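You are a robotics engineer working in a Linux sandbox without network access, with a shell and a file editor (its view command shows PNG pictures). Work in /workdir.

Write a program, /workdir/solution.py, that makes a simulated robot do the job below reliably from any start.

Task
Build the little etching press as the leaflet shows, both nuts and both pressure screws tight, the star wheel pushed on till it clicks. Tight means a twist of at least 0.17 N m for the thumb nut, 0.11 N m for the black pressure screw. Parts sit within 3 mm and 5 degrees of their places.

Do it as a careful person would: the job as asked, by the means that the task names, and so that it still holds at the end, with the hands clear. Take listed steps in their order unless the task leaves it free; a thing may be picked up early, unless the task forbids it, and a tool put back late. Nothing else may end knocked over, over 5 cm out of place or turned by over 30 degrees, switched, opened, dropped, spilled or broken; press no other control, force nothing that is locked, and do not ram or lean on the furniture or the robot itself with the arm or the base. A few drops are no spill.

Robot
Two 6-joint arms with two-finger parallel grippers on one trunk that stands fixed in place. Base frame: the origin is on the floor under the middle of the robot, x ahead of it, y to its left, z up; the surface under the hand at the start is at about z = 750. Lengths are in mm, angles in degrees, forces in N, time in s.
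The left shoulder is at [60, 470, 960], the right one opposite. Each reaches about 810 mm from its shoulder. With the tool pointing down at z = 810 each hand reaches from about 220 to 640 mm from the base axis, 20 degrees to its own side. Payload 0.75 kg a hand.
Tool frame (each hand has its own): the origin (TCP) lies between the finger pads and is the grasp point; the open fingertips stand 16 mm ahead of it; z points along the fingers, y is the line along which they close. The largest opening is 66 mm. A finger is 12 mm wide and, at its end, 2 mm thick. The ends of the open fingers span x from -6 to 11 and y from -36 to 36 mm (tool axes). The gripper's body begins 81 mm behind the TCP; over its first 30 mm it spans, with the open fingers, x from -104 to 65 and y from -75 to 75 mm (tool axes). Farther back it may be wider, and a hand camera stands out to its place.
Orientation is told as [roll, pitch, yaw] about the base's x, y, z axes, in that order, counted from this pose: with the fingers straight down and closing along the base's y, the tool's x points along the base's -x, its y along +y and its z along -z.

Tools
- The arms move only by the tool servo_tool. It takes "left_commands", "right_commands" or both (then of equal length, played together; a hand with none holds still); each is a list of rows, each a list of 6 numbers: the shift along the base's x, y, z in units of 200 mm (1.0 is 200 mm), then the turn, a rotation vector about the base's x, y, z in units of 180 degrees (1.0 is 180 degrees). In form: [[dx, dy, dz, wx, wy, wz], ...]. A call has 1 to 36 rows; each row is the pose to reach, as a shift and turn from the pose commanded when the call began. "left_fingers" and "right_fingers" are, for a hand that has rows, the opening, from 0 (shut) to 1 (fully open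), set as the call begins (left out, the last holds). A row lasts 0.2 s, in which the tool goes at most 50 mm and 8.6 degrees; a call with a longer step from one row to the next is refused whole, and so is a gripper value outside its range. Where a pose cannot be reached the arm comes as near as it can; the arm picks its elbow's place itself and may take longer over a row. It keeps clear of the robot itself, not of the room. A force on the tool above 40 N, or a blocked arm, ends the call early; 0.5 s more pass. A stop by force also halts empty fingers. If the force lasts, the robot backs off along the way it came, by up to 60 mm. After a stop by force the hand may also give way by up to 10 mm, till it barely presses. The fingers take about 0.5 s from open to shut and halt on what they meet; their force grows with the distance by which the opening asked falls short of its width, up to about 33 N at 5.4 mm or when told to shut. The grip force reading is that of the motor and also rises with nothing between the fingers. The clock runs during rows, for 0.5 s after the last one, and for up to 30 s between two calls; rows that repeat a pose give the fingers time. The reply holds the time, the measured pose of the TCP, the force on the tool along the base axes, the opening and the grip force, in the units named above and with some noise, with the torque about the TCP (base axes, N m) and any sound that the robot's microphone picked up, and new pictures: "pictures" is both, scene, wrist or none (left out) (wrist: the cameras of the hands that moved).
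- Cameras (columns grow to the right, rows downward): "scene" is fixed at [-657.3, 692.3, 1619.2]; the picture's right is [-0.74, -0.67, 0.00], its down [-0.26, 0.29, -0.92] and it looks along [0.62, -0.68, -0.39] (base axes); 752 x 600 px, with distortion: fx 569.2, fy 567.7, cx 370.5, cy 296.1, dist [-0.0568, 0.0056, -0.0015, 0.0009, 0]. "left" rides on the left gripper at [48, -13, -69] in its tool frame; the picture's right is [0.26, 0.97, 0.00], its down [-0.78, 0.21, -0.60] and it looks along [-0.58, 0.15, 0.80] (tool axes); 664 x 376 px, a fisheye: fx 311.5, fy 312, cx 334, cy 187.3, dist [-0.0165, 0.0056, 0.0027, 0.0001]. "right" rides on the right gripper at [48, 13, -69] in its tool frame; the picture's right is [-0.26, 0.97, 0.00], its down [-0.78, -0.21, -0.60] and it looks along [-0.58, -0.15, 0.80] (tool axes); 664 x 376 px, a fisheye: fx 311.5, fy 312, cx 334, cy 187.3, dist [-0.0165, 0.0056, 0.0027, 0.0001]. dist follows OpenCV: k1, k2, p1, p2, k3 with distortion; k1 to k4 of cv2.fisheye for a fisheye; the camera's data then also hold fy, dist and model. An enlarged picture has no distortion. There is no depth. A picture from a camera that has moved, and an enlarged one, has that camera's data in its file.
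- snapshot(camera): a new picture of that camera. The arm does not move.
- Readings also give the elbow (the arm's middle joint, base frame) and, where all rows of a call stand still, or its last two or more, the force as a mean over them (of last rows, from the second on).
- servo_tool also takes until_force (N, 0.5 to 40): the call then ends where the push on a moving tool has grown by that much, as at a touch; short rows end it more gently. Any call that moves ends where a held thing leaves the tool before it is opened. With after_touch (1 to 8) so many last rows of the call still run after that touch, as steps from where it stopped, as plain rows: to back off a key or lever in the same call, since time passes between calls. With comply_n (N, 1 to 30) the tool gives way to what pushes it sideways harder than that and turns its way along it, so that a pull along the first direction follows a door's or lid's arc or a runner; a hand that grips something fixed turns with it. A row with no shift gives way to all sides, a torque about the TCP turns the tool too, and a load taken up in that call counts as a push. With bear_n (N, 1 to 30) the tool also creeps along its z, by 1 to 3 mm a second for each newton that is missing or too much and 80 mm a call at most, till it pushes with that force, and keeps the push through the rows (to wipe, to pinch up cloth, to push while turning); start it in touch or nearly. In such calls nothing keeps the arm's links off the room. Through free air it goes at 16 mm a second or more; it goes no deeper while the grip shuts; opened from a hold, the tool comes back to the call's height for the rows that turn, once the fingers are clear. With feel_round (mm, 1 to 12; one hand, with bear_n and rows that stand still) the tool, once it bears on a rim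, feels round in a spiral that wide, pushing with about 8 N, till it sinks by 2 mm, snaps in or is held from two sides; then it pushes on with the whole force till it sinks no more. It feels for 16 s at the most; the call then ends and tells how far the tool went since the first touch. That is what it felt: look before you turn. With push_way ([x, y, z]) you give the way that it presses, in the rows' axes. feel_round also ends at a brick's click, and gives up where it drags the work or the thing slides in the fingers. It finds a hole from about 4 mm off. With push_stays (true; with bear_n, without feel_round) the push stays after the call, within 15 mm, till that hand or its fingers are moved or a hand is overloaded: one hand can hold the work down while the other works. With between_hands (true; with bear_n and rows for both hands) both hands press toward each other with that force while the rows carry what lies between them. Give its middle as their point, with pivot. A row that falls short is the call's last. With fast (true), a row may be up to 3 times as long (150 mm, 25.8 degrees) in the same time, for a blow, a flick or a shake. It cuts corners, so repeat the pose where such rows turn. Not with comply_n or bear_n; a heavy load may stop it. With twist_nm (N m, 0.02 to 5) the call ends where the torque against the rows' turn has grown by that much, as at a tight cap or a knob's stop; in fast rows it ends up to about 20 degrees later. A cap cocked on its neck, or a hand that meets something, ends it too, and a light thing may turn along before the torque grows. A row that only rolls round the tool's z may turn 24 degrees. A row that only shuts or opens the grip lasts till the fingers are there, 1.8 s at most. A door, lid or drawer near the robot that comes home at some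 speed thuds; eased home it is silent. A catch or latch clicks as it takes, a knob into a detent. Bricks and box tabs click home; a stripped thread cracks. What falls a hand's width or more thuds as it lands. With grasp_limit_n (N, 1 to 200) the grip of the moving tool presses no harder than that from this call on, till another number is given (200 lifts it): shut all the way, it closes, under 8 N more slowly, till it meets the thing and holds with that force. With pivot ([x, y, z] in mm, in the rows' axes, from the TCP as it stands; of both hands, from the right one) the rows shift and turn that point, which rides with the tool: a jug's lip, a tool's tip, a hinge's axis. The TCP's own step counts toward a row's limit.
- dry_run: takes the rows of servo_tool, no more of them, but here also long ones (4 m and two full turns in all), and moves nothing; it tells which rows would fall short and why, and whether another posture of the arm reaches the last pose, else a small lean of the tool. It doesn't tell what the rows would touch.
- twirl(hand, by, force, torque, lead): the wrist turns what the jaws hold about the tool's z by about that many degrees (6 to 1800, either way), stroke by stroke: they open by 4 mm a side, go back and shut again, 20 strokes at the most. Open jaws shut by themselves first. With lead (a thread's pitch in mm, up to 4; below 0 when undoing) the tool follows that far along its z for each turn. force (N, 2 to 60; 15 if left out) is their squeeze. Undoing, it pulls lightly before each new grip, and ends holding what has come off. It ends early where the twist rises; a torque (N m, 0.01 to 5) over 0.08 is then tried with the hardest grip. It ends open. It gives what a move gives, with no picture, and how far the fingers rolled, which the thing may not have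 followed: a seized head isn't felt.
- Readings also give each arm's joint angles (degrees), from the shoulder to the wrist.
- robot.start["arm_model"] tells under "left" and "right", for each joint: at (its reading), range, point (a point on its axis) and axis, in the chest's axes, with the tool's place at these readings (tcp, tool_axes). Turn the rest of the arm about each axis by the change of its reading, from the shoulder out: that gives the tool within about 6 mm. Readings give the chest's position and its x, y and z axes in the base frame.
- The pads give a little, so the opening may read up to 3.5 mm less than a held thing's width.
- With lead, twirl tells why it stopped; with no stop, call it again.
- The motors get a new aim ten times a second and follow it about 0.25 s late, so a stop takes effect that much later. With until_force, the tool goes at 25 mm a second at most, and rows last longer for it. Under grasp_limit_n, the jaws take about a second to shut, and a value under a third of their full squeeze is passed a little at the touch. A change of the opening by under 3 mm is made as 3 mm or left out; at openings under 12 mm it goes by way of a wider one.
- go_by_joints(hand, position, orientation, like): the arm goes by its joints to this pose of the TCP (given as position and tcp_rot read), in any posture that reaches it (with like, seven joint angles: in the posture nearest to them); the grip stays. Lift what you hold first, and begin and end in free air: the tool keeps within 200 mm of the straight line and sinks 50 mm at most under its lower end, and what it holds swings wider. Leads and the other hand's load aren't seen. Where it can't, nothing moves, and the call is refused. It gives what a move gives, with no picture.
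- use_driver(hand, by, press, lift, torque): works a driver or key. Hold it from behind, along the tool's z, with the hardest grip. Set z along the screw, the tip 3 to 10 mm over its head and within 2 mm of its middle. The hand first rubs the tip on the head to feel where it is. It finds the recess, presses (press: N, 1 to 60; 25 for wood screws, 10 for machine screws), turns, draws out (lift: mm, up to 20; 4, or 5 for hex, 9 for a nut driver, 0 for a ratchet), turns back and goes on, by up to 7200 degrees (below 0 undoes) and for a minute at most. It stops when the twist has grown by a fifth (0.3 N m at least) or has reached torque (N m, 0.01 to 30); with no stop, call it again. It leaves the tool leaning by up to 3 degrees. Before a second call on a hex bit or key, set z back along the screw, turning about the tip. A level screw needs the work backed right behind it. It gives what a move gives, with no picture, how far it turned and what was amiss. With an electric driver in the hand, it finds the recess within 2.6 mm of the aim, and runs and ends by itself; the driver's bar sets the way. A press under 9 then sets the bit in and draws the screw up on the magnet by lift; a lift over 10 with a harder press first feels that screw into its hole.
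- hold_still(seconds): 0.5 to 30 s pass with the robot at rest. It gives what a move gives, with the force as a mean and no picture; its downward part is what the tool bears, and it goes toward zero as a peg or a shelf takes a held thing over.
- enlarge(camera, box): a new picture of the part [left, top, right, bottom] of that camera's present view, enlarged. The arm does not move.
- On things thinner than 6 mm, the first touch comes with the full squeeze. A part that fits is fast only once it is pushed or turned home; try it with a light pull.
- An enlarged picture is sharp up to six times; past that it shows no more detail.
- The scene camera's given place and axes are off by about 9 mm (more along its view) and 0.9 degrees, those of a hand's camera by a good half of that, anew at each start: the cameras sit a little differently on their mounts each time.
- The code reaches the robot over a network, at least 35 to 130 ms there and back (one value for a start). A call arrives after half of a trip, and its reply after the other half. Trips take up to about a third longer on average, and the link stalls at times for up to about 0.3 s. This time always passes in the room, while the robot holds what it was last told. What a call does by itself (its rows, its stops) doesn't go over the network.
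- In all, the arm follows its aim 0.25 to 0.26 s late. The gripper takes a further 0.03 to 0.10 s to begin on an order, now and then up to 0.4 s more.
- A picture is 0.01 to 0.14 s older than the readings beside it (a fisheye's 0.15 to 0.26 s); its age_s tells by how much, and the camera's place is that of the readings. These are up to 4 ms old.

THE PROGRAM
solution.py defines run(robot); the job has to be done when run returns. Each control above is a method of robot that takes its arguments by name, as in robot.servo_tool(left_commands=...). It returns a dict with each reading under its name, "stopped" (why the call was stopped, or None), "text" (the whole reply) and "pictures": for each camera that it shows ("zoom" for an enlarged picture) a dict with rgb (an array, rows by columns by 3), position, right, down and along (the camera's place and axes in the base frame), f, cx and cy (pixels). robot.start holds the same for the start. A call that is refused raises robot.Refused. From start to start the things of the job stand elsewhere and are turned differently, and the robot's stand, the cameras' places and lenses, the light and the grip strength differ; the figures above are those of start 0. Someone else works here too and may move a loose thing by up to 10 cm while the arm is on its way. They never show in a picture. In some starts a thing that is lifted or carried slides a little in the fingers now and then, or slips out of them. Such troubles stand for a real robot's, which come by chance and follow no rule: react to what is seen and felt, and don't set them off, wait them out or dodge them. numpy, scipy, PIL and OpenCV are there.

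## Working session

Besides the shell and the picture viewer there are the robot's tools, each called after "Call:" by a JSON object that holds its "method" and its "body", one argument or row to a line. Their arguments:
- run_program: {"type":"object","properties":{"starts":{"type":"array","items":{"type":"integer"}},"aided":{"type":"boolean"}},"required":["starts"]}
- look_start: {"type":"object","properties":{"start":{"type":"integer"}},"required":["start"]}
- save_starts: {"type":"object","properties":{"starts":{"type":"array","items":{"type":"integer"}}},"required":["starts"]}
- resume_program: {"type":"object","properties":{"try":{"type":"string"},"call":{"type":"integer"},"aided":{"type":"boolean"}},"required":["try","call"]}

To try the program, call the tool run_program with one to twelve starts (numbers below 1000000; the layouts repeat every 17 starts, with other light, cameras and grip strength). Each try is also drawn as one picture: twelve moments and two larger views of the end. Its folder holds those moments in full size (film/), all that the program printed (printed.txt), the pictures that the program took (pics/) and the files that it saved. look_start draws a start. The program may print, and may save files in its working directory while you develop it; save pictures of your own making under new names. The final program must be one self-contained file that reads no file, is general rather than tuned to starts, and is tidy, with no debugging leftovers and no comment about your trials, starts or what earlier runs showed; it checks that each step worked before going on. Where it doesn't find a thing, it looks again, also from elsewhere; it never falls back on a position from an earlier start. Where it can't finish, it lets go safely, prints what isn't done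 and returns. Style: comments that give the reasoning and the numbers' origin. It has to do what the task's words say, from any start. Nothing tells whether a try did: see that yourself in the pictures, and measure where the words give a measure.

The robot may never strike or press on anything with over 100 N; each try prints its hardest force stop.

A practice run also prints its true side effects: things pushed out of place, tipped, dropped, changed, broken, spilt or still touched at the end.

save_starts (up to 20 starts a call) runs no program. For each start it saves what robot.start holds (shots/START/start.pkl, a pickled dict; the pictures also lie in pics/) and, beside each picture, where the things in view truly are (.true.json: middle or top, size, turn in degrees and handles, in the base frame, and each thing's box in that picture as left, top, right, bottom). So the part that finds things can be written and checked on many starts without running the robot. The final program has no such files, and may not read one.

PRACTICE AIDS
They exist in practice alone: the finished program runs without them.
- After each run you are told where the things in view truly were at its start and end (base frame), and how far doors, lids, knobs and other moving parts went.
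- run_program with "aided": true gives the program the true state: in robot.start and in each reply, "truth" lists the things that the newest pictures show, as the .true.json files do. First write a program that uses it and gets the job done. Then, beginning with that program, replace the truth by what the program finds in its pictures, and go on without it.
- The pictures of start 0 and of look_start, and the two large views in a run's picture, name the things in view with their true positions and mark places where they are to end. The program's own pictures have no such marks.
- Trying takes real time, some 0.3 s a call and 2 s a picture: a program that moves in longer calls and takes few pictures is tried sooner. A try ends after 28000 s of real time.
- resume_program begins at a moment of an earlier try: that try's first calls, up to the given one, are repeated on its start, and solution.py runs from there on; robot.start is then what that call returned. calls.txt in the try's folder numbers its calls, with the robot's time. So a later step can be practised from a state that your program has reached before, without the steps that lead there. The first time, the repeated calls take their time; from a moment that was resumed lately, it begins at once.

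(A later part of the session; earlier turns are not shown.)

```bash
cd /workdir; cat src/05* src/30* src/40*
```

```text
import pickle, time, os  # DEV
def note(*a):  # DEV
    import numpy  # DEV
    with numpy.printoptions(precision=2, suppress=True, linewidth=200), open('notes.txt', 'a') as f:  # DEV
        print('%.0f|' % time.process_time(), *[round(float(x), 2) if isinstance(x, (float, numpy.floating)) else x for x in a], file=f)  # DEV


# ---------------------------------------------------------------------------------------------
# The press and the hand. All sizes were measured by fitting these models to close-up pictures.
# The world's axes are those of the press frame: the origin lies in the middle of its
# underside, x runs along the rollers away from the nameplate, y along the bed, z up.
# ---------------------------------------------------------------------------------------------
CHEEK, NOTCH, STUD = 39, 72, 21     # x of the cheeks' middles; y of the guides' notches, of the studs


def frame_shape():
    half_cheek = [[(10.4, 8), (29, 8), (29, 105), (12.4, 105), (10.4, 103)],        # post
                  [(29, 8), (67.7, 8), (67.7, 38.3), (66, 40), (29, 40)],           # rail
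                  [(67.7, 8), (76.3, 8), (76.3, 31), (67.7, 31)],                   # under the notch
                  [(76.3, 8), (92, 8), (86, 40), (78, 40), (76.3, 38.3)]]           # end
    prisms, studs = [box(-55, 55, -95, 95, 0, 8)], []
    for x in (-CHEEK, CHEEK):
        prisms += [box(x - 6, x + 6, -10.4, 10.4, 8, 12)]
        prisms += [prism(np.array(o) * [side, 1], 0, x - 6, x + 6) for o in half_cheek for side in (-1, 1)]
        studs += lathe([(105, 3), (125, 3), (126, 2)], pose((x, -STUD * np.sign(x), 0)))
    plate = [(-45.1, 32, 17.3), (-45.1, 64, 17.3), (-45.1, 64, 29.4), (-45.1, 32, 29.4)]
    return Shape(prisms, studs, lines=list(zip(plate, np.roll(plate, 1, 0))), pitch=2.5)


FRAME = frame_shape()

BOARD = (-220, 112, -410, 412)      # the frame is fixed on this board: x from, x to, y from, y to
BOARD_TOP, TABLE_TOP = -5., -15.    # the frame stands on a 5 mm pad, and the board is 10 mm thick
LEAFLET = Shape([prism([(143, -15), (400, -15), (400, 330), (225, 330)], 1, -215, 215)], pitch=200)


def ground(P):
    """The level under these points: the board, or the table round it."""
    x, y = P[..., 0], P[..., 1]
    return np.where((x > BOARD[0]) & (x < BOARD[1]) & (y > BOARD[2]) & (y < BOARD[3]), BOARD_TOP, TABLE_TOP)


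# A finger's cross sections (z, x from, x to, y from, y to), y counted from half the opening.
FINGER = [(16, -2.5, 8, 0, 1.5), (-20, -15.5, 15, 3.5, 17.6), (-42, -27, 26, 5.5, 27), (-68, -22, 22, 7, 27)]
FINGERTIP = np.array([2.5, 0, 16])
# The rest of the hand as boxes: the fingers' rail, the camera, the housing opposite, the wrist.
HAND = [(-24, 24, -75, 75, -95, -66), (24, 64, -30, 30, -90, -58), (-104, -24, -24, 24, -130, -81),
        (-35, 35, -35, 35, -230, -95)]


def finger_pieces(opening):
    pieces = []
    for side in (1, -1):
        rings = [[(x, side * (opening / 2 + y), z) for x, y in ((x0, y0), (x1, y0), (x1, y1), (x0, y1))]
                 for z, x0, x1, y0, y1 in FINGER]
        pieces += [loft(a, b) for a, b in zip(rings, rings[1:])]
    return pieces


def skin(pieces, pitch):
    """Points over the sides of lofted pieces."""
    points = []
    for V, _ in pieces:
        n = len(V) // 2
        for ring in np.linspace(V[:n], V[n:], int(length(V[n:] - V[:n]).max() / pitch) + 2):
            points += [between(a, b, pitch)[1:] for a, b in zip(ring, np.roll(ring, 1, 0))]
    return np.vstack(points)


TIP_SKIN, ROOT_SKIN = skin(finger_pieces(0)[:1], 4.5), skin(finger_pieces(0)[1:3], 10)
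HAND_SKIN = skin([box(*b) for b in HAND], 22)


def both_fingers(points, opening):
    points = points + opening / 2 * Y
    return np.vstack([points, points * [1, -1, 1]])


def pinches(points, closing, leans, depth):
    """Tool poses in a part's axes. The fingers close along that axis and their tips pass the point by
    depth; at lean 0 they point along -z. The camera may be on either side."""
    grips = []
    for point in points:
        for lean in leans:
            for y in (closing, -closing):
                R = turn(closing, lean) @ pose(R=np.c_[np.cross(y, -Z), y, -Z])
                grips.append(pose(point) @ R @ pose(depth * Z - FINGERTIP))
    return np.array(grips)


class Kind:
    """A kind of part.

    rests: for each way it can lie, the turn from its own axes and the yaw after which that repeats;
    alike: turns that leave it as it is; holds: (width, tool poses) for each way to take it;
    tints: for each colour, points within the solid that show in it; squeeze: the grip's limit in N."""

    def __init__(self, name, count, shape, tints, rests, alike, holds=(), squeeze=200, stand=None):
        self.name, self.count, self.shape, self.squeeze, self.stand = name, count, shape, squeeze, stand
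        self.tints = {colour: np.array(P, float) for colour, P in tints.items()}
        self.alike, self.round = np.array(alike), len(alike) > 4
        self.rests = [(pose(-at(R, shape.middle) * [1, 1, 0] - at(R, shape.corners)[:, 2].min() * Z) @ R, period)
                      for R, period in rests]
        if holds:
            self.grips = np.vstack([grips for _, grips in holds])
            self.widths = np.concatenate([np.full(len(grips), width) for width, grips in holds])
            free = [not shape.holds(at(grip, HAND_SKIN), 5).any() for grip in self.grips]
            self.grips, self.widths = self.grips[free], self.widths[free]

    def lying(self, pitch):
        """Its poses on a level at the origin, at yaws this far apart."""
        return np.vstack([turn(Z, np.arange(0, period, pitch)) @ T for T, period in self.rests])


def grid(xs, ys, zs):
    return [(x, y, z) for x in xs for y in ys for z in zs]


def block_shape(flange, core):
    """A bearing block: a core with a V seat, 20 x 12.8, between two flanges that straddle a cheek."""
    flanges = [prism(np.array(flange) * [side, 1], 1, -14, 14) for side in (-1, 1)]
    halves = [prism(np.array(core[0]) * [side, 1], 0, -6.35, 6.35) for side in (-1, 1)]
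    return Shape(flanges + halves + [box(-6.35, 6.35, -4.3, 4.3, *core[1])], pitch=.8)


def roller_shape(half, shaft=None):
    """A roller along z from the profile of its half; the long shaft points to -z."""
    other = [(-z, r) for z, r in half[::-1]]
    if shaft:
        other[:2] = [(z - shaft + half[-1][0], r) for z, r in other[:2]]
    return Shape(cones=lathe(other + half), pitch=1.5)


def star_shape():
    cones, balls = lathe([(0, 10.5), (34.6, 10.5), (36, 9.1)]), []
    for R in turn(Z, np.arange(0, 360, 90)):
        cones += lathe([(10.5, 2.5), (37, 2.5)], pose(9 * Z) @ R @ turn(Y, 90))
        balls.append((at(R, (43.3, 0, 9)), 6.4))
    return Shape(cones=cones, balls=balls, pitch=1.2)


SPINS, HALF_TURN = turn(Z, np.arange(0, 360, 15)), [SAME, turn(Z, 180)]
ON_SIDE, ON_END, UPSIDE_DOWN = turn(Y, 90), turn(X, 90), turn(X, 180)
ALL_ROUND, FROM_ABOVE, ACROSS = np.arange(-180, 180, 7.5), np.arange(-67.5, 68, 7.5), np.arange(45, 136, 7.5)
ROLLER = [(26.5, 15), (28, 13.5), (28, 5), (34, 5), (34, 10), (44, 10), (44, 5), (45.2, 5), (46, 4.2)]
ROLLER_TINT = {'pale': grid([0], [0], [-24, -12, 0, 12, 24])}
BLOCK_RESTS = [(SAME, 180), (UPSIDE_DOWN, 180), (ON_SIDE, 360), (ON_END, 360)]
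BOTH_WAYS = np.vstack([SPINS, UPSIDE_DOWN @ SPINS])

SHORT = Kind('short bearing block', 2,
             block_shape([(6.4, 1), (7.4, 0), (9.4, 0), (9.4, 9), (8.4, 10), (7.4, 10), (6.4, 9)],
                         ([(4.3, 0), (10, 0), (10, 11.7), (4.3, 6)], (0, 6))),
             {'brass': grid([-8, 0, 8], [-8, 0, 8], [4])}, BLOCK_RESTS, HALF_TURN,
             [(18.8, pinches([(0, 0, 6)], X, ALL_ROUND, 2)), (28, pinches([(0, 0, 6)], Y, ALL_ROUND[::2], 4))])
TALL = Kind('tall bearing block', 2,
            block_shape([(6.4, 4.2), (7.6, 3), (9.4, 3), (9.4, 26), (7.6, 26), (6.4, 24.8)],
                        ([(4.3, 26), (10, 26), (10, 0), (4.3, 5.7)], (5.7, 26))),
            {'red': grid([-7, 7], [-8, 8], [8, 15, 22])}, BLOCK_RESTS, HALF_TURN,
            [(18.8, pinches([(0, 0, 18)], X, ALL_ROUND, 2)), (28, pinches([(0, 0, 15)], Y, ALL_ROUND[::2], 6))])
LOWER = Kind('lower roller', 1, roller_shape(ROLLER), ROLLER_TINT, [(ON_SIDE, 180)], BOTH_WAYS,
             [(30, pinches([(0, 0, 0)], Y, ACROSS, 7))], stand=7)
UPPER = Kind('long-shafted roller', 1, roller_shape(ROLLER, 67), ROLLER_TINT, [(ON_SIDE, 360)], SPINS,
             [(30, pinches([(0, 0, 0)], Y, ACROSS, 7))], stand=7)
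GUIDE = Kind('guide roller', 2, roller_shape([(30.1, 8), (31.6, 6.5), (31.6, 4), (44.5, 4), (45, 3.5)]),
             ROLLER_TINT, [(ON_SIDE, 180)], BOTH_WAYS, [(16, pinches([(0, 0, 0)], Y, ACROSS, 4))], stand=7)
BED = Kind('bed', 1, Shape([box(-29, 29, -100, 100, 0, 8)], pitch=2),
           {'pale': grid([-20, 20], [-80, -40, 0, 40, 80], [7])}, [(SAME, 180)], HALF_TURN,
           [(58, pinches([(0, 0, 4.5)], X, FROM_ABOVE, 1.5))], stand=9)
FELT = Kind('felt', 1, Shape([box(-27, 27, -55, 55, 0, 5)], pitch=2),
            {'pale': grid([-20, 20], [-45, -20, 0, 20, 45], [4])}, [(SAME, 180)], HALF_TURN,
            [(54, pinches([(0, 43, 2.5)], X, FROM_ABOVE, 1.5))], squeeze=6, stand=9)
CROSSHEAD = Kind('crosshead', 1,
                 Shape([prism([(-48, 0), (48, 0), (48, 7), (47, 8), (-47, 8), (-48, 7)], 1, -29, 29)],
                       rings=[((s * CHEEK, y, 8), r) for s in (-1, 1) for y, r in ((-s * STUD, 3.5), (0, 4.25))]),
                 {'green': grid([-25, 0, 25], [-20, 0, 20], [7])}, [(SAME, 180)], HALF_TURN,
                 [(58, pinches([(0, 0, 4.5)], Y, FROM_ABOVE, 1.5))], stand=9)
NUT = Kind('thumb nut', 2,
           Shape(cones=lathe([(0, 7.5), (4, 7.5), (4, 12.32), (14, 12.32)]),
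                 rings=[((0, 0, 0), 3.5), ((0, 0, 14), 3.5)], pitch=.8),
           {'brass': circle(10 * Z, 8, 8)[0]}, [(SAME, 1), (UPSIDE_DOWN, 1), (ON_SIDE, 360)], SPINS,
           [(25, pinches([(0, 0, 9.5)], Y, ALL_ROUND, 3))])
SCREW = Kind('pressure screw', 2,
             Shape(cones=lathe([(0, 2.5), (1.4, 3.9), (10.9, 3.9), (10.9, 6), (13.9, 6), (13.9, 4), (35.9, 4),
                                (35.9, 13.75), (47, 13.75), (49, 11.8)]), pitch=.8),
             {'black': circle(42 * Z, 8, 8)[0]}, [(ON_SIDE, 360), (UPSIDE_DOWN, 1)], SPINS,
             [(28, pinches([(0, 0, 42.5)], Y, ALL_ROUND, 3))])
STAR = Kind('star wheel', 1, star_shape(), {'black': grid([0], [0], [22, 26, 30]), 'red': circle(9 * Z, 43.3, 4)[0]},
            [(SAME, 90)], SPINS, [(21, pinches([(0, 0, 26)], Y, FROM_ABOVE, 5))])
BUSH = Kind('wooden bush', 2, Shape(cones=lathe([(0, 13), (16, 13)]), rings=[((0, 0, 16), 4.5)], pitch=.8),
            {'wood': circle(14 * Z, 9, 8)[0]}, [(SAME, 1)], SPINS)
KINDS = [UPPER, LOWER, GUIDE, BED, FELT, CROSSHEAD, STAR, SCREW, TALL, NUT, SHORT, BUSH]


# ---------------------------------------------------------------------------------------------
# One arm. Joint angles q: shoulder azimuth, upper arm from the upright, elbow bend, forearm roll,
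# wrist bend, tool roll. Link lengths and ranges follow from robot.start["arm_model"].
# ---------------------------------------------------------------------------------------------
UPPER_ARM, FOREARM, TOOL = 305.94, 300., 199.7
OPEN = 66.
DOWN = turn(Y, 180)                 # the tool at roll, pitch and yaw 0
# Some degrees inside the joints' ranges, and 10 degrees off the stretched elbow and straight wrist.
LOWEST = np.array([-120, -45, 10, -160, 12, -168])
HIGHEST = np.array([120, 77, 152, 160, 120, 168])
# Friction holds each joint this far short of its aim; weight draws it this far per N m.
PLAY = np.array([.22, .68, .48, .14, .28, .36])
SAG = np.array([0, .17, .18, .8, .35, 0])
# How far the arm may differ from what the motors tell: its foot (6), each joint's zero (6) and the
# camera's mount (6). The foot's values also take up the first, rough sight of the frame.
ARM_DOUBT = np.array([40, 40, 20, 1, 1, 8, .01, 3, 3, 5, 4, 4, 5, 5, 12, .6, .6, .6])


def links(q):
    """The poses of the six links, counted from the shoulder."""
    T, poses = SAME, []
    for j, (axis, reach) in enumerate(((Z, 0), (Y, 0), (Y, UPPER_ARM), (Z, FOREARM), (Y, 0), (Z, 0))):
        T = T @ pose(reach * Z) @ turn(axis, q[..., j])
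        poses.append(T)
    return poses


def forward(q):
    return links(q)[-1] @ pose(TOOL * Z)


def inverse(T):
    """Joint angles with the elbow up; where T is too far, the elbow comes out straight."""
    wrist = T[..., :3, 3] - TOOL * T[..., :3, 2]
    far = length(wrist)
    bend = np.arccos(np.clip((far ** 2 - UPPER_ARM ** 2 - FOREARM ** 2) / (2 * UPPER_ARM * FOREARM), -1, 1))
    lean = np.arccos(wrist[..., 2] / far) - np.arctan2(FOREARM * np.sin(bend), UPPER_ARM + FOREARM * np.cos(bend))
    q = np.degrees([np.arctan2(wrist[..., 1], wrist[..., 0]), lean, bend])
    M = turn(Y, -q[1] - q[2]) @ turn(Z, -q[0]) @ T
    rest = [np.arctan2(M[..., 1, 2], M[..., 0, 2]), np.arccos(np.clip(M[..., 2, 2], -1, 1)),
            np.arctan2(M[..., 2, 1], -M[..., 2, 0])]
    return np.stack([*q, *np.degrees(rest)], -1)


def sag(q):
    """Degrees by which the links' weight draws each joint; the masses (kg) are rough estimates."""
    L = links(q)
    masses = [(1, .8, .7 * UPPER_ARM), (2, .4, .35 * FOREARM), (3, .4, -.15 * FOREARM), (5, .67, 92)]
    torque = np.zeros(np.shape(q))
    for j, axis in enumerate((2, 1, 1, 2, 1, 2)):
        for link, mass, out in masses:
            if link >= j:
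                lever = at(L[link], out * Z) - L[j][..., :3, 3]
                torque[..., j] += (np.cross(lever, -.00981 * mass * Z) * L[j][..., :3, axis]).sum(-1)
    return SAG * torque


def reachable(q, slack=0):
    return ((q > LOWEST - slack) & (q < HIGHEST + slack)).all(-1)


def paced(a, b, pace):
    """Rows from one posture to another, at pace mm or 8 degrees a row, easing in and out."""
    dense = between(a, b, 1.5)
    d = as_step(inv(forward(dense[:-1])) @ forward(dense[1:]))
    time = np.r_[0, np.cumsum(np.maximum(length(d[:, :3]) / pace, length(d[:, 3:]) / 8) + 1e-9)]
    n = int(time[-1] + 2.2)
    speeds = np.minimum(1, np.minimum(np.arange(n) + 1, np.arange(n, 0, -1) - .5) / 2)
    ticks = np.cumsum(speeds) / speeds.sum() * time[-1]
    return np.stack([np.interp(ticks, time, column) for column in dense.T], 1)


class Trouble(Exception):
    """A step did not go as planned."""


class Arm:
    """Turns true tool poses into commands and readings into true poses.

    The motors' readings are off by several degrees, but in a steady way: a fixed error of the arm's
    foot, of each joint's zero and of the camera's mount. These are solved from sights of the frame."""

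    def __init__(self, robot, name):
        self.robot, self.name = robot, name
        start = robot.start
        self.shoulder = pose(np.add(start['arm_model'][name]['point'][1], np.round(start['chest position'])))
        self.read(start)
        self.lens = Picture(start['pictures'][name])
        self.told_mount = inv(self.told) @ self.lens.told
        self.told_foot = pose(-750 * Z) @ self.shoulder     # until the frame is found
        self.sights = []
        self.errors, self.doubt = np.zeros(18), np.diag(ARM_DOUBT ** 2)
        self.aim, self.anchored = self.told, False      # the commanded pose, and whether it is sure
        self.bias, self.side = np.zeros(6), np.zeros(6)
        self.opening, self.held = OPEN, None

    def read(self, reply):
        self.reply = reply
        rot = Rotation.from_euler('xyz', reply[self.name + '_tcp_rot'], degrees=True).as_matrix()
        self.told = pose(reply[self.name + '_position'], rot) @ DOWN
        self.q = inverse(inv(self.shoulder) @ self.told)
        self.width = reply[self.name + '_grip_width']

    # ----- true poses
    def tool(self, q=None, errors=None):
        e = self.errors if errors is None else errors
        return self.told_foot @ step(e[..., :6]) @ forward((self.q if q is None else q) + e[..., 6:12])

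    def mount(self, errors=None):
        return self.told_mount @ step((self.errors if errors is None else errors)[..., 12:])

    def camera(self, q=None, errors=None):
        return self.tool(q, errors) @ self.mount(errors)

    def joints(self, T):
        q = inverse(inv(self.told_foot @ step(self.errors[:6])) @ T)
        return np.where(q[..., 2:3] > 1, q - self.errors[6:12], 0)      # 0 is never reachable

    def camera_slopes(self, q):
        """How the frame's pose in the camera's axes changes with each error, for a stack of postures."""
        nudged = self.camera(q[:, None], self.errors + .01 * np.eye(18))
        return np.swapaxes(as_step(nudged @ inv(self.camera(q))[:, None]), 1, 2) / .01

    def calibrate(self, picture, fit):
        """Takes one more sight of the frame into the estimate of the arm's errors."""
        floor = np.diag(np.square([.1, .1, .1, .03, .03, .03]))        # the readings' rounding
        self.sights.append((picture.q, inv(fit.T) @ picture.camera, np.linalg.inv(np.linalg.inv(fit.weight) + floor)))
        q, cameras, weights = map(np.array, zip(*self.sights))
        prior = np.diag(ARM_DOUBT ** -2.)
        for round_ in range(8):
            miss, J = as_step(cameras @ inv(self.camera(q))), self.camera_slopes(q)
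            odd = np.einsum('ni,nij,nj->n', miss, weights, miss) * (round_ > 2)
            W = weights / (1 + odd / 30)[:, None, None]                # a false sight counts little
            self.doubt = np.linalg.inv(prior + np.einsum('nia,nij,njb->ab', J, W, J))
            self.errors = self.errors + self.doubt @ (np.einsum('nia,nij,nj->a', J, W, miss) - prior @ self.errors)

    # ----- pictures
    def picture(self, data, mask_fingers=True):
        picture = Picture(data)
        picture.q = inverse(inv(self.shoulder) @ picture.told @ inv(self.told_mount))
        picture.camera = self.camera(picture.q)
        if mask_fingers:
            mask = np.zeros(picture.rgb.shape[:2], np.uint8)
            for piece in finger_pieces(self.width):
                P = at(inv(self.mount()), skin([piece], 8))
                uv = picture.project(P[P[:, 2] > 5])
                cv2.fillConvexPoly(mask, cv2.convexHull(np.clip(uv, -9000, 9000).astype(np.int32)), 1)
            rim = 2 * int(picture.f[0] / 110) + 1       # about 0.7 mm more at the fingertips
            picture.fingers = cv2.dilate(mask, np.ones((rim, rim))) > 0
        return picture

    def snapshot(self):
        return self.picture(self.robot.snapshot(camera=self.name)['pictures'][self.name])

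    def zoom(self, middle, radius, mask_fingers=True):
        """An enlarged picture of the ball round that point."""
        P = at(inv(self.camera()), middle)
        half = np.clip(self.lens.f[0] * radius / length(P), 32, self.lens.size[1] / 2 - 1)
        uv = np.clip(self.lens.project(P), half, self.lens.size - half)
        reply = self.robot.enlarge(camera=self.name, box=[int(v) for v in (*(uv - half), *(uv + half))])
        return self.picture(reply['pictures']['zoom'], mask_fingers)

    # ----- moving
    def anchor(self):
        """Rows count from the commanded pose, which no reply tells; this makes it known. Free air only."""
        T = self.shoulder @ forward(self.q - sag(self.q))
        rot = Rotation.from_matrix((T @ DOWN)[:3, :3]).as_euler('xyz', degrees=True)
        self.read(self.robot.go_by_joints(hand=self.name, position=T[:3, 3].tolist(), orientation=rot.tolist()))
        self.aim, self.anchored = T, True
        self.bias, self.side = np.zeros(6), np.zeros(6)

    def aims(self, path):
        """The commands that take the joints along the path: each leads its joint by the play."""
        here, side, sides = self.q, self.side, []
        for q in path:
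            moves = abs(q - here) > .04
            here, side = np.where(moves, q, here), np.where(moves, np.sign(q - here), side)
            sides.append(side)
        return self.shoulder @ forward(path - sag(path) + self.bias + PLAY * np.array(sides)), side

    def rows(self, aims):
        turns = as_step(aims @ inv(self.aim))[:, 3:]
        for before, w in zip(turns, turns[1:]):     # past half a turn, count on instead of jumping back
            w -= 360 * unit(w) * (length(w - before) > 180)
        return np.c_[(aims[:, :3, 3] - self.aim[:3, 3]) / 200, turns / 180].round(6).tolist()

    def send(self, aims, **options):
        self.read(self.robot.servo_tool(**{self.name + '_commands': self.rows(aims)}, **options))
        self.aim = aims[-1]
        if self.reply['stopped']:
            self.aim, self.anchored = self.shoulder @ forward(self.q - sag(self.q)), False
            self.bias, self.side = np.zeros(6), np.zeros(6)
            raise Trouble(f"the {self.name} arm was stopped: {self.reply['stopped']}")

    def follow(self, path, rest=0, learn=0., **options):
        """Goes along a path of joint angles, one row each, and rests for some rows: the soft joints
        take a second to come to a stand. In free air, the share `learn` of what they then miss is
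        added to their aims from there on."""
        aims, self.side = self.aims(np.array([*path] + [path[-1]] * rest))
        rows = []
        for a, b in zip([self.aim, *aims], aims):       # taking up the play can make a row too long
            d = as_step(inv(a) @ b)
            n = int(max(length(d[:3]) / 49, length(d[3:]) / 8.5)) + 1
            rows += [a @ step(d * k / n) for k in range(1, n + 1)]
        while rows:
            n = np.argmax(np.r_[length(np.array(self.rows(np.array(rows[:36])))[:, 3:]) > .9, True])
            self.send(np.array(rows[:n]), **options)
            rows = rows[n:]
        self.bias = self.bias + learn * np.clip(path[-1] - self.q, -1.5, 1.5)

    def glide(self, T, pace=6., rest=1, learn=0., **options):
        """A slow move in a straight line, at pace mm a row."""
        here = self.tool()
        d = as_step(inv(here) @ T)
        n = int(max(length(d[:3]) / pace, length(d[3:]) / 4)) + 1
        path = self.joints(here @ step(np.outer(np.arange(1, n + 1) / n, d)))
        if not reachable(path, 4).all() or abs(path[0] - self.q).max() > 45:
            raise Trouble(f'the {self.name} arm cannot reach that far')
        self.follow(path, rest, learn, **options)

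    def set_fingers(self, opening, **options):
        self.opening = opening
        self.send(self.aim[None], **{self.name + '_fingers': float(np.clip(opening / OPEN, 0, 1))}, **options)
```

```bash
cd /workdir; cat src/50* src/60*; cat dev/x_survey.py
```

```text
# ---------------------------------------------------------------------------------------------
# What stands where, and paths that keep clear of it.
# ---------------------------------------------------------------------------------------------
class Site:
    """A map of the greatest height at each millimetre: all obstacles count as solid down to the table."""
    CORNER, SIZE = np.array([-500, -850]), np.array([900, 1700])

    def __init__(self, solids):
        self.heights = np.full(self.SIZE, TABLE_TOP, np.float32)
        x0, x1, y0, y1 = BOARD - np.repeat(self.CORNER, 2)
        self.heights[x0:x1, y0:y1] = BOARD_TOP
        self.widened = {}
        for shape, T in solids:
            for body, planes in zip(shape.bodies, np.split(shape.planes, shape.first[1:])):
                self.add(at(T, body), planes @ inv(T))

    def add(self, corners, planes):
        lo = np.clip(np.floor(corners[:, :2].min(0) - self.CORNER), 0, self.SIZE - 1).astype(int)
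        hi = np.clip(np.ceil(corners[:, :2].max(0) - self.CORNER) + 1, 1, self.SIZE).astype(int)
        x, y = np.ogrid[lo[0]:hi[0], lo[1]:hi[1]]
        top, bottom = corners[:, 2].max(), corners[:, 2].min()
        for a, b, c, d in planes:
            room = .3 - (a * (x + self.CORNER[0]) + b * (y + self.CORNER[1]) + d)
            if c > -1e-3:
                top = np.minimum(top, room / max(c, 1e-3))
            else:
                bottom = np.maximum(bottom, room / c)
        patch = self.heights[lo[0]:hi[0], lo[1]:hi[1]]
        np.maximum(patch, np.where(top >= bottom, top, TABLE_TOP), out=patch)

    def over(self, P, margin):
        """How high the points are over the highest thing within margin mm of them."""
        if margin not in self.widened:
            self.widened[margin] = cv2.dilate(self.heights, np.ones((2 * margin + 1,) * 2)).astype(np.float16)
        i = np.clip(P[..., 0] + (.5 - self.CORNER[0]), 0, self.SIZE[0] - 1).astype(np.int32)
        j = np.clip(P[..., 1] + (.5 - self.CORNER[1]), 0, self.SIZE[1] - 1).astype(np.int32)
        return P[..., 2] - self.widened[margin][i, j]

    def clears(self, tools, opening, carried=None, wide=False):
        """Which of the tool poses keep the hand clear: by a millimetre at the fingertips for careful
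        moves, or widely for quick ones, in which the arm strays by up to a centimetre."""
        groups = [(HAND_SKIN, *((18, 16) if wide else (10, 4))),
                  (both_fingers(TIP_SKIN, opening), *((10, 12) if wide else (1, 0))),
                  (both_fingers(ROOT_SKIN, opening), *((10, 12) if wide else (4, 2)))]
        if carried is not None:
            groups.append((carried, *((10, 12) if wide else (1, 0))))
        clear = np.ones(len(tools), bool)
        for points, margin, height in groups:
            for some in np.array_split(np.flatnonzero(clear), clear.sum() // 200 + 1):
                P = at(tools[some], points)
                # Quick moves also stay over the tallest loose part, wherever someone may have put it.
                clear[some] = ((self.over(P, margin) > height) & (P[..., 2] > (44 if wide else TABLE_TOP))).all(1)
        return clear


def strain(q):
    """A cost that keeps postures away from the joints' ends, the stretched elbow and the straight wrist."""
    near = np.maximum(0, 1 - np.minimum(q - LOWEST, HIGHEST - q) / [10, 8, 15, 25, 18, 25])
    return np.where(reachable(q), (2 * near ** 2).sum(-1), np.inf)


def effort(a, b):
    """About the seconds that a move between two postures takes."""
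    return (np.abs(a - b) / [25, 25, 35, 40, 40, 40]).max(-1)


def find_way(arm, site, goal):
    """Rows from here to the goal: slowly up, quickly across, slowly down. Up means tipping the upper
    arm back, which lifts the hand even at full stretch."""
    carried = None if arm.held is None else at(arm.held.grip, arm.held.kind.shape.P[::3])

    def clear(a, b, wide):
        return site.clears(arm.tool(between(a, b, 1.2 if wide else .5)[1:]), arm.opening, carried, wide).all()

    def tops(q):
        """The postures over q that have room all round, as far as the way up is free."""
        found = []
        for lift in (0, 2, 4, 7, 10, 14, 19, 26):
            top = np.maximum(q - lift * np.eye(6)[1], np.minimum(LOWEST, q))
            if site.clears(arm.tool(top[None]), arm.opening, carried, wide=True)[0]:
                if not found and lift and not clear(q, top, False):
                    break
                found.append((lift, top))
        return found

    downs = tops(goal)
    pairs = [(i + j, a, b) for i, a in tops(arm.q) for j, b in downs]
    for _, a, b in sorted(pairs, key=lambda pair: pair[0]):
        if clear(a, b, True):
            legs = [paced(*leg) for leg in ((arm.q, a, 24), (a, b, 42), (b, goal, 20)) if any(leg[0] != leg[1])]
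            return np.vstack(legs + [goal])
    return None


def travel(arm, site, goal, **options):
    """A move through free air. False where there is no way or the robot itself is in it."""
    path = find_way(arm, site, goal)
    if path is None:
        note('no way', arm.q, goal)  # DEV
        return False
    if not arm.anchored and site.clears(arm.tool()[None], arm.opening, wide=True)[0]:
        arm.anchor()
    trial = arm.rows(arm.aims(path)[0][::-1][::len(path) // 36 + 1][::-1])
    text = arm.robot.dry_run(**{arm.name + '_commands': trial})['text']
    if 'every row' not in text:
        note('dry run refuses', arm.q, goal, len(trial), text)  # DEV
        return False
    arm.bias = arm.bias * .5
    arm.follow(path, rest=4, learn=.7, **options)
    return True


def views(arm, site, target, distances, lowest=45, count=500):
    """Postures that show the target between the open fingers, from at least `lowest` degrees up."""
    random = np.random.default_rng(int(arm.reply['t'] * 10))
    spin, roll = random.uniform(-180, 180, (2, count))
    slant = np.degrees(np.arccos(random.uniform(np.sin(np.radians(lowest)), 1, count)))
    # The fingers take up the picture's lower half, so the target is put 8 degrees above its middle.
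    cameras = pose(target) @ turn(Z, spin) @ turn(Y, 180 - slant) @ turn(Z, roll) \
        @ pose(-random.uniform(*distances, count)[:, None] * Z) @ turn(X, -8)
    q = arm.joints(cameras @ inv(arm.mount()))
    q = q[strain(q) < 1]
    return q[site.clears(arm.tool(q), OPEN, wide=True)]


def travel_to_best(arm, site, postures, costs):
    for i in np.argsort(costs + effort(postures, arm.q) + strain(postures))[:8]:
        if travel(arm, site, postures[i]):
            return True
    return False


def park(arm, site):
    """Takes the hand up and out to its own side, where the other arm never comes."""
    side = np.sign(arm.shoulder[1, 3])
    if side * arm.q[0] < 5 or arm.q[1] > 5:
        travel_to_best(arm, site, np.array([[side * a, -5, 100, 0, 80, r] for a in (10, 25) for r in (0, arm.q[5])]), 0)


# ---------------------------------------------------------------------------------------------
# Finding the frame, and calibrating an arm on it.
# ---------------------------------------------------------------------------------------------
def green_patches(picture):
    """The middles of green patches on the table that are large enough for the frame, largest first."""
    mask = cv2.morphologyEx(picture.colour('green').astype(np.uint8), cv2.MORPH_OPEN, np.ones((5, 5)))
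    _, _, stats, centres = cv2.connectedComponentsWithStats(mask)
    spots = picture.on_plane(centres[1:], 30)
    areas = stats[1:, 4] * (length(spots - picture.camera[:3, 3]) / picture.f[0]) ** 2
    return [spots[i] for i in np.argsort(-areas) if areas[i] > 4000 and length(spots[i] - picture.camera[:3, 3]) < 750]


def match_frame(picture, poses, within):
    """The fit of the frame that starts from one of these poses, if there is a sure one."""
    fits = []
    for T in [poses[0], *slide(FRAME, poses, picture, within)[1][:5]]:
        for span in (4, 10):
            fit = Fit(FRAME, T, [picture], [20, 20, 20, 6, 6, 6], span)
            fits.append(Fit(FRAME, fit.T, [picture], [20, 20, 20, 6, 6, 6], 2.5))
        best = max(fits, key=lambda fit: fit.score)
        if best.score > .72:
            break
    note('frame', len(poses), [round(float(f.score), 2) for f in fits], best.count, as_step(best.T))  # DEV
    return best if best.score > .62 and best.count > 500 else None


def find_frame(arm):
    """Looks for the frame and makes it the origin of this arm's world. The hand stays high meanwhile."""
    random = np.random.default_rng(0)
    site = Site([(Shape([box(-499, 399, -849, 849, 0, 140)], pitch=900), SAME)])
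    for y in (0, 200, -200, 0, 350, -350):
        arm.told_foot = pose((-500, 0, -755)) @ arm.shoulder
        spot = np.array([0, y, 30.])
        for _ in range(3):
            q = views(arm, site, spot, (300, 380), 40, 1500)
            q = q[at(arm.tool(q), HAND_SKIN)[..., 0].max(1) < max(spot[0], -50) + 70]     # short of the leaflet
            if not travel_to_best(arm, site, q, angle(arm.camera(q)[:, :3, 0], Y) / 20):
                break
            picture = arm.snapshot()
            patches = green_patches(picture)
            if not patches:
                break
            spot = patches[0]
            # The hand may be tilted by several degrees; the nameplate faces the robot more or less.
            poses = pose(spot) @ step(random.normal(size=(200, 6)) * [0, 0, 10, 4, 4, 10]) @ pose(-30 * Z)
            fit = match_frame(picture, poses, 40)
            if fit:
                yaw = np.degrees(np.arctan2(fit.T[1, 0], fit.T[0, 0]))
                move = inv(pose(fit.T[:3, 3] * [1, 1, 0]) @ turn(Z, yaw * (abs(yaw) > 12)))
                arm.told_foot, picture.camera, fit.T = move @ arm.told_foot, move @ picture.camera, move @ fit.T
                arm.calibrate(picture, fit)
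                return
    raise Trouble(f'the {arm.name} hand cannot find the press frame')


def calibrate(arm, site):
    """Looks at the frame from the postures that tell most about the arm's errors. Nine such sights
    leave about 0.3 mm of doubt."""
    random = np.random.default_rng(0)
    noise = np.diag(np.square([.2, .2, .3, .08, .08, .06]))
    tried = [arm.q]
    while len(arm.sights) < 9 and len(tried) < 20:
        rough = len(arm.sights) < 3
        q = views(arm, site, FRAME.middle - 15 * Z, (290, 400) if rough else (215, 380), 42, 2000)
        q = q[at(arm.tool(q), np.vstack([HAND_SKIN, FINGERTIP]))[..., 2].min(1) > (185 if rough else 145)]
        J = arm.camera_slopes(q)
        gain = np.linalg.slogdet(np.eye(6) + J @ arm.doubt @ np.swapaxes(J, 1, 2) @ np.linalg.inv(noise))[1]
        again = np.exp(-effort(q[:, None], np.array(tried)) ** 2).sum(1)
        moved = len(q) and travel_to_best(arm, site, q, 5 * again - 2.5 * gain / (gain.std() + 1e-9))
        tried.append(arm.q)
        if moved:
            picture = arm.zoom(FRAME.middle - 15 * Z, 125)
            J = arm.camera_slopes(picture.q[None])[0]
            guesses = np.vstack([np.zeros(6), random.multivariate_normal(np.zeros(6), J @ arm.doubt @ J.T, 80)])
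            fit = match_frame(picture, step(guesses), abs(guesses).max())
            if fit:
                arm.calibrate(picture, fit)
    if len(arm.sights) < 6:
        raise Trouble(f'the {arm.name} hand sees the frame too seldom to be calibrated')


# ---------------------------------------------------------------------------------------------
# Finding the loose parts and keeping track of them.
# ---------------------------------------------------------------------------------------------
class Part:
    def __init__(self, kind, T):
        self.kind, self.T = kind, T
        self.grip, self.seated = None, False        # grip: its pose in the tool's axes while it is held

    def middle(self):
        return at(self.T, self.kind.shape.middle)

    def covers(self, P, grow=3):
        return self.kind.shape.holds(at(inv(self.T), np.atleast_2d(P)), grow)

    def meets(self, other):
        inner = at(other.T, .8 * other.kind.shape.corners + .2 * other.kind.shape.middle)
        return self.covers(inner, 0).mean() > .1 or self.covers(other.middle(), 0)[0]


def tinted(kind, T, picture):
    """Whether the picture has the kind's colours where the part would be."""
    for colour, points in kind.tints.items():
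        uv = picture.pixels(at(T, points))
        uv = uv[picture.shows(uv)]
        if len(uv) == 0 or picture.sample(picture.colour(colour), uv).mean() < .35:
            return False
    return True


def in_view(shape, T, picture, blockers=()):
    """The share of the shape's edges that the picture shows."""
    P = at(T, shape.sketch(at(inv(T), picture.camera[:3, 3]))[0])
    seen = picture.shows(picture.pixels(P))
    for other, place in blockers:
        seen &= ~other.hides(at(inv(place), P), at(inv(place), picture.camera[:3, 3]))
    return seen.mean()


def on_table(P):
    """Where a part could lie: within a hand's width of the board, and not behind the leaflet."""
    x, y = P[..., 0], abs(P[..., 1])
    return (x > BOARD[0] - 130) & (x < np.where(y > 215, 300, 143)) & (y < 640)


def guesses(kind, spot, picture, within):
    """The likeliest poses of such a part near the spot, with their scores, best first."""
    poses = kind.lying(7.5 if kind.shape.radius > 40 else 15)
    levels = np.unique(ground(spot + np.array(grid([-15, 15], [-15, 15], [0]))))
    if len(levels) > 1 and kind.stand is None:      # it may hang over the board's edge
        random = np.random.default_rng(0)
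        tilts = step(random.normal(size=(120, 6)) * [0, 0, 0, 13, 13, 0])
        poses = np.vstack([poses, tilts @ poses[random.integers(len(poses), size=120)]])
    poses = np.vstack([pose(spot * [1, 1, 0] + z * Z) @ poses for z in levels + (kind.stand or 0) * (levels == BOARD_TOP)])
    return slide(kind.shape, poses, picture, within)


def fit_lying(kind, T, picture, span, blockers=()):
    """Fits a part that lies on something. Near the board's edge it may be well tilted."""
    at_edge = np.ptp(ground(at(T, kind.shape.corners * 1.3))) > 0
    doubt = [10, 10, 4, 10, 10, 10] if at_edge else [10, 10, 4 if kind.stand else 1.5, 1.5, 1.5, 10]
    return Fit(kind.shape, T, [picture], doubt, span, blockers)


def seeds(picture, kinds):
    """Spots worth a closer look, each with the kinds that could lie there."""
    eye = picture.camera[:3, 3]
    found = []
    for colour in ('red', 'brass', 'black', 'green', 'wood'):
        mask = cv2.morphologyEx(picture.colour(colour).astype(np.uint8), cv2.MORPH_CLOSE, np.ones((3, 3)))
        _, _, stats, centres = cv2.connectedComponentsWithStats(cv2.morphologyEx(mask, cv2.MORPH_OPEN, np.ones((5, 5))))
        spots = picture.on_plane(centres[1:], 5)
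        for spot, area in zip(spots, stats[1:, 4] * (length(spots - eye) / picture.f[0]) ** 2):
            rivals = [k for k in KINDS if list(k.tints)[0] == colour and 90 < area < 3 * k.shape.radius ** 2 + 300]
            if set(rivals) & set(kinds):
                found.append((spot, rivals))
    # Steel and felt have no colour to go by, so their outlines are tried all over the picture.
    pale = [k for k in KINDS if 'pale' in k.tints]
    cells = np.array(grid(range(-330, 300, 60), range(-630, 640, 60), [10.]))
    cells = cells[picture.shows(picture.pixels(cells), 20) & (length(cells - eye) < 430) & on_table(cells)]
    for kind in [k for k in pale if k in kinds]:
        hits = sorted(((s[0], T[0]) for s, T in (guesses(kind, cell, picture, 36) for cell in cells)),
                      key=lambda hit: -hit[0])
        for _, T in hits[:kind.count + 2]:
            fit = fit_lying(kind, T, picture, 7)
            if fit.score > .5 and tinted(kind, fit.T, picture):
                found.append((at(fit.T, kind.shape.middle), pale))
    return [(spot, rivals) for spot, rivals in found if on_table(spot) and length(spot - eye) < 470]


class Bench:
    """The two arms, and all that is known to stand before them."""

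    def __init__(self, robot):
        self.arms = [Arm(robot, 'left'), Arm(robot, 'right')]
        self.parts, self.stands = [], []

    def solids(self, without=None):
        return [(FRAME, SAME)] + [(p.kind.shape, p.T) for p in self.parts if p is not without and p.grip is None]

    def site(self, without=None):
        return Site(self.solids(without) + [(LEAFLET, SAME)] + self.stands)

    def blockers(self, part, picture):
        """The solids that may hide some of the part."""
        eye, shape = picture.camera[:3, 3], part.kind.shape
        sight = between(part.middle(), eye, 15)
        return [(other, T) for other, T in self.solids(part)
                if length(sight - at(T, other.middle)).min() < other.radius + shape.radius]

    def missing(self):
        return [k for k in KINDS if sum(p.kind is k for p in self.parts) < k.count]

    def use(self, arm):
        """Takes the other arm out of this one's way."""
        for other in self.arms:
            if other is not arm:
                park(other, self.site())
        return arm

    def identify(self, arm, spot, rivals):
        """Has a closer look at the spot and notes the part that explains it best, if any does."""
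        picture = arm.zoom(spot, max(k.shape.radius for k in rivals) + 22)
        best = None
        for kind in rivals:
            scores, poses = guesses(kind, spot, picture, 16 + kind.shape.radius / 4)
            for T in poses[:4][scores[:4] > .3]:
                part = Part(kind, T)
                fit = fit_lying(kind, T, picture, 4, self.blockers(part, picture)[:1])
                part.T, part.fit = fit.T, fit
                if fit.score > .45 and tinted(kind, fit.T, picture) and (best is None or fit.evidence > best.fit.evidence):
                    best = part
        note('identify', spot, [k.name[:5] for k in rivals], best and (best.kind.name, best.middle(), round(float(best.fit.score), 2), int(best.fit.evidence), round(float(in_view(best.kind.shape, best.T, picture)), 2)))  # DEV
        if best is None or in_view(best.kind.shape, best.T, picture) < .9:
            return
        known = [p for p in self.parts if p.grip is None and (p.meets(best) or best.meets(p))]
        if any(p.seated or fit_lying(p.kind, p.T, picture, 3).evidence > .95 * best.fit.evidence for p in known):
            return
        self.parts = [p for p in self.parts if p not in known] + [best]

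    def scan(self, arm, picture, kinds):
        """Looks through a picture for parts of these kinds that are not yet known."""
        done = []
        for spot, rivals in seeds(picture, kinds):
            sight = between(spot, spot + 45 * unit(picture.camera[:3, 3] - spot), 3)
            if not (any(p.covers(sight).any() and p.kind in rivals for p in self.parts if p.grip is None)
                    or FRAME.holds(sight, 2).any() or any(length(spot - s) < 15 and r == rivals for s, r in done)):
                done.append((spot, rivals))
                self.identify(arm, spot, rivals)

    def survey(self, shift=0):
        """Each hand looks over its side of the table."""
        site = Site(self.solids() + [(LEAFLET, SAME)])
        spots = np.array([(x, y, 0.) for k, y in enumerate(np.arange(-480, 481, 160) + shift)
                          for x in (-180, 50)[::(-1) ** k]])
        nearest = np.argmin([length(spots - arm.told_foot[:3, 3]) for arm in self.arms], 0)
        for k, arm in enumerate(self.arms):
            self.use(arm)
            for spot in spots[nearest == k][::(-1) ** k]:
                q = views(arm, site, spot, (260, 320), 45, 2000)
                q = q[at(arm.tool(q), np.vstack([HAND_SKIN, FINGERTIP]))[..., 2].min(1) > 140]
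                cameras = arm.camera(q)
                if travel_to_best(arm, site, q, angle(cameras[:, :3, 2], -Z) / 8):
                    self.scan(arm, arm.snapshot(), KINDS)
def run(robot):
    b=Bench(robot);arms=b.arms
    high=Site([(Shape([box(-499,399,-849,849,0,140)],pitch=900),SAME)])
    for a in arms: a.told_foot=pose((-500,0,-755))@a.shoulder
    site=Site([(FRAME,SAME),(LEAFLET,SAME)])
    for a,o in zip(arms[::-1],arms):
        park(o,high);find_frame(a);calibrate(a,site);note(a.name,a.reply['t'],len(a.sights),a.errors)
    import sys;sys.path.insert(0,'/workdir/dev');import truth
    TH=truth.things(int(os.getcwd().split('start')[-1]));out=[]
    def scan(arm,p,kinds):
        zs=[]
        for t in TH:
            if p.shows(p.pixels(t['w']),25) and length(t['w']-p.camera[:3,3])<420:
                z=arm.zoom(t['w'],{'bed':126,'pad':90,'ler':95,'ead':80,'eel':72}.get(t['name'][-3:],50));z.kept={};z.rgb=cv2.imencode('.png',z.rgb)[1];z.fingers=np.packbits(z.fingers);zs.append((t,z))
        out.append((arm.name,p,zs))
    b.scan=scan
    b.survey()
    note(arms[1].reply['t'])
    pickle.dump((robot.start,{a.name:(a.told_foot,a.errors) for a in arms},[(h,vars(p),[(t,vars(z)) for t,z in zs]) for h,p,zs in out]),open('survey.pkl','wb'))
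```

```bash
cd /workdir; cat dev/dl.py dev/truth.py dev/s2.py dev/p2.py dev/mos.py dev/build.py
```

```text
import pickle,json,glob,sys,os,time
sys.path.insert(0,'/workdir/dev')
from lib import *
from mos import mosaic
np.set_printoptions(precision=2,suppress=True,linewidth=200)
def data(f):
    d=json.load(open(f[:-4]+'.json'));d['rgb']=cv2.imread(f)[:,:,::-1].copy();return d
def overlay(p,items,k=1,img=None):
    I=cv2.resize(p.rgb if img is None else img,None,fx=k,fy=k,interpolation=cv2.INTER_CUBIC)
    for n,(shape,T) in enumerate(items):
        _,uv,_=seen_edges(shape,T,p)
        for u in uv: cv2.circle(I,tuple(np.round(((u+.5)*k-.5)*8).astype(int)),5,[(0,255,255),(255,0,255),(255,255,0),(0,255,0)][n%4],-1,cv2.LINE_AA,3)
    if p.fingers is not None:
        c,_=cv2.findContours(cv2.resize(p.fingers.astype(np.uint8),None,fx=k,fy=k,interpolation=cv2.INTER_NEAREST),0,1);cv2.drawContours(I,c,-1,(0,128,255),1)
    return I
def unpic(v):
    p=Picture.__new__(Picture);p.__dict__.update(v);p.kept={}
    if p.rgb.ndim<3:
        p.rgb=cv2.imdecode(p.rgb,1);p.fingers=np.unpackbits(p.fingers)[:p.size.prod()].reshape(p.size[::-1])>0
    return p
def load(k,run='015'):
    start,cal,out=pickle.load(open(f'/workdir/runs/{run}_start{k}/survey.pkl','rb'))
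    class R: pass
    R.start=start;b=Bench(R)
    for a in b.arms: a.told_foot,a.errors=cal[a.name]
    return b,out
NAMES={'short bearing block':SHORT,'tall bearing block':TALL,'guide roller':GUIDE,'lower roller':LOWER,'long-shafted roller':UPPER,'little press bed':BED,'felt pad':FELT,'crosshead':CROSSHEAD,'thumb nut':NUT,'black pressure screw':SCREW,'little star wheel':STAR}
import json,glob,numpy as np
FR={0:(555,-100),1:(555,50),2:(455,100),3:(455,-100),6:(455,-100),4:(505,-150),5:(555,0),16:(555,0),7:(455,0),8:(455,100),12:(455,100),13:(455,100),15:(455,100),9:(505,150),10:(505,150),11:(455,150),14:(455,50)}
def things(k):
    L={}
    for f in glob.glob(f'/workdir/shots/{k%17}/pics/*.true.json'):
        for t in json.load(open(f))['things']:
            t['w']=np.array(t['centre'])-[*FR[k%17],765];L[(t['name'],tuple(t['centre']))]=t
    return list(L.values())
if __name__=='__main__':
  for k in range(17):
    print(k,FR[k],' '.join('%s(%d,%d,%d%s)'%(t['name'].split()[0][:2]+t['name'].split()[-1][0],*t['w'],'/%d'%t['tilt'] if t['tilt'] and 'screw' not in t['name'] else '') for t in things(k) if any(w in t['name'] for w in('block','nut','screw','star'))))
from dl import *
import lib
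lib.note=lambda *a:0
from collections import defaultdict
G=[[UPPER,LOWER,GUIDE,BED,FELT],[CROSSHEAD],[STAR,SCREW],[TALL],[NUT,SHORT,BUSH]]
rng=np.random.default_rng(0);res=defaultdict(list);bad=[]
for k in map(int,sys.argv[1:]):
    b,out=load(k)
    for h,pv,zs in out:
        for t,zv in zs:
            z=unpic(zv);K=NAMES[t['name']];w=t['w']-5*Z;spot=w+rng.normal(size=3)*[4,4,0];R={}
            for kind in [g for g in G if K in g][0]:
                scores,poses=guesses(kind,spot,z,16+kind.shape.radius/4)
                fs=[fit_lying(kind,T,z,4) for T in poses[:4]]
                R[kind]=max(fs,key=lambda f:f.evidence)
            f=R.pop(K);o=max(R.items(),key=lambda r:r[1].evidence) if R else None
            err=at(f.T,K.shape.middle)-w;v=in_view(K.shape,f.T,z)
            if v<.9: continue
            res[K.name].append((f.score,f.evidence,o[1].score if o else 0,o[1].evidence/f.evidence if o else 0,length(err[:2]),err[2],tinted(K,f.T,z)))
            if f.score<.5 or length(err)>4 and K is not BED or (o and o[1].evidence>.98*f.evidence) or not tinted(K,f.T,z):
                bad.append((overlay(z,[(K.shape,f.T)]),'%d %.2f %d %s %d %d'%(k,f.score,f.evidence,o and o[0].name[:4],o[1].evidence if o else 0,tinted(K,f.T,z))))
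for n,r in res.items():
    r=np.array(r,float);print('%-20s'%n,len(r),'min',r.min(0),'med',np.median(r,0),'max',r.max(0))
print(len(bad));bad=bad[::len(bad)//30+1];mosaic([b[0] for b in bad],6,280,labels=[b[1] for b in bad])
from dl import *
def nut(r,z0,h,hole,boss): return Shape(cones=lathe([(0,boss),(z0,boss),(z0,r),(h,r)]),rings=[((0,0,0),hole),((0,0,h),hole)],pitch=.8)
def screw(r,z0,z1,c0,c1,rc,a,b,rs,rt,ct): return Shape(cones=lathe([(0,rt-ct),(ct,rt),(a,rt),(a,rc),(b,rc),(b,rs),(z0,rs),(z0,r-c0),(z0+c0,r),(z1-c1,r),(z1,r-c1)]),pitch=.8)
def bush(r,h,hole,ch): return Shape(cones=lathe([(0,r),(h,r)]),rings=[((0,0,h),hole),((0,0,h),hole+ch)],pitch=.8)
K,make,p={'nut':(NUT,nut,[12.3,4.5,14,3.5,7]),'screw':(SCREW,screw,[13.8,35.6,49,.6,1,6,11,14,4,4,1.6])}[sys.argv[1]]
D=[]
for k in (2,4,5,9,13,16):
    b,out=load(k)
    for h,pv,zs in out:
        for t,zv in zs:
            if NAMES[t['name']] is K and t['tilt'] in(0,90):
                z=unpic(zv);w=t['w']-5*Z
                scores,poses=guesses(K,w,z,16)
                f=max([fit_lying(K,T,z,4) for T in poses[:4]],key=lambda f:f.evidence)
                if f.score>.5 and in_view(K.shape,f.T,z)>.9:
                    m=at(f.T,K.shape.middle);e=z.camera[:3,3];m2=e+(m-e)*(w[2]-e[2])/(m[2]-e[2]);z.kept={}
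                    D.append([z,pose(m2-m)@f.T])
D=D[::len(D)//16+1];print(len(D))
def cost(p):
    s=make(*p);return np.mean([Fit(s,T,[z],[3,3,.03,1,1,5],1).score for z,T in D])
p=np.array(p,float);best=cost(p)
for d in (.3,.15,.08):
    for i in range(len(p)):
        for sg in (1,-1):
            while True:
                q=p.copy();q[i]+=sg*d
                if q[i]<.1: break
                c=cost(q)
                if c<=best+.0005: break
                p,best=q,c
    print(p,best,flush=True)
import sys,pickle,cv2,numpy as np,re
def mosaic(I,cols,size=None,out='/tmp/a.png',labels=None):
    if size: I=[cv2.resize(i,(size,int(size*i.shape[0]/i.shape[1])),interpolation=cv2.INTER_AREA) for i in I]
    H=max(i.shape[0] for i in I);W=max(i.shape[1] for i in I)
    M=np.zeros((H*((len(I)+cols-1)//cols),W*cols,3),np.uint8)
    for k,i in enumerate(I):
        y,x=k//cols*H,k%cols*W
        M[y:y+i.shape[0],x:x+i.shape[1]]=i
        if labels: cv2.putText(M,labels[k],(x+4,y+16),0,0.55,(255,255,0),2)
    cv2.imwrite(out,M[:,:,::-1])
if __name__=='__main__':
    L=pickle.load(open(sys.argv[1]+'/log.pkl','rb'))[1]
    S=[l for l in L if re.fullmatch(sys.argv[2],l[0])]
    mosaic([l[2]['rgb'][::-1,::-1] for l in S],int(sys.argv[3]),int(sys.argv[4]),labels=[l[0] for l in S])
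import sys,glob,re
final='final' in sys.argv
src=''.join(open(f).read() for f in sorted(glob.glob('/workdir/src/[0-9]*.py')))
if final: src=''.join(l for l in src.splitlines(True) if '# DEV' not in l)
open('/workdir/dev/lib.py','w').write(src)
extra=[a for a in sys.argv[1:] if a.endswith('.py')]
if extra: src+='\n'+open(extra[0]).read()
if 'lib' not in sys.argv: open('/workdir/solution.py','w').write(src)
```

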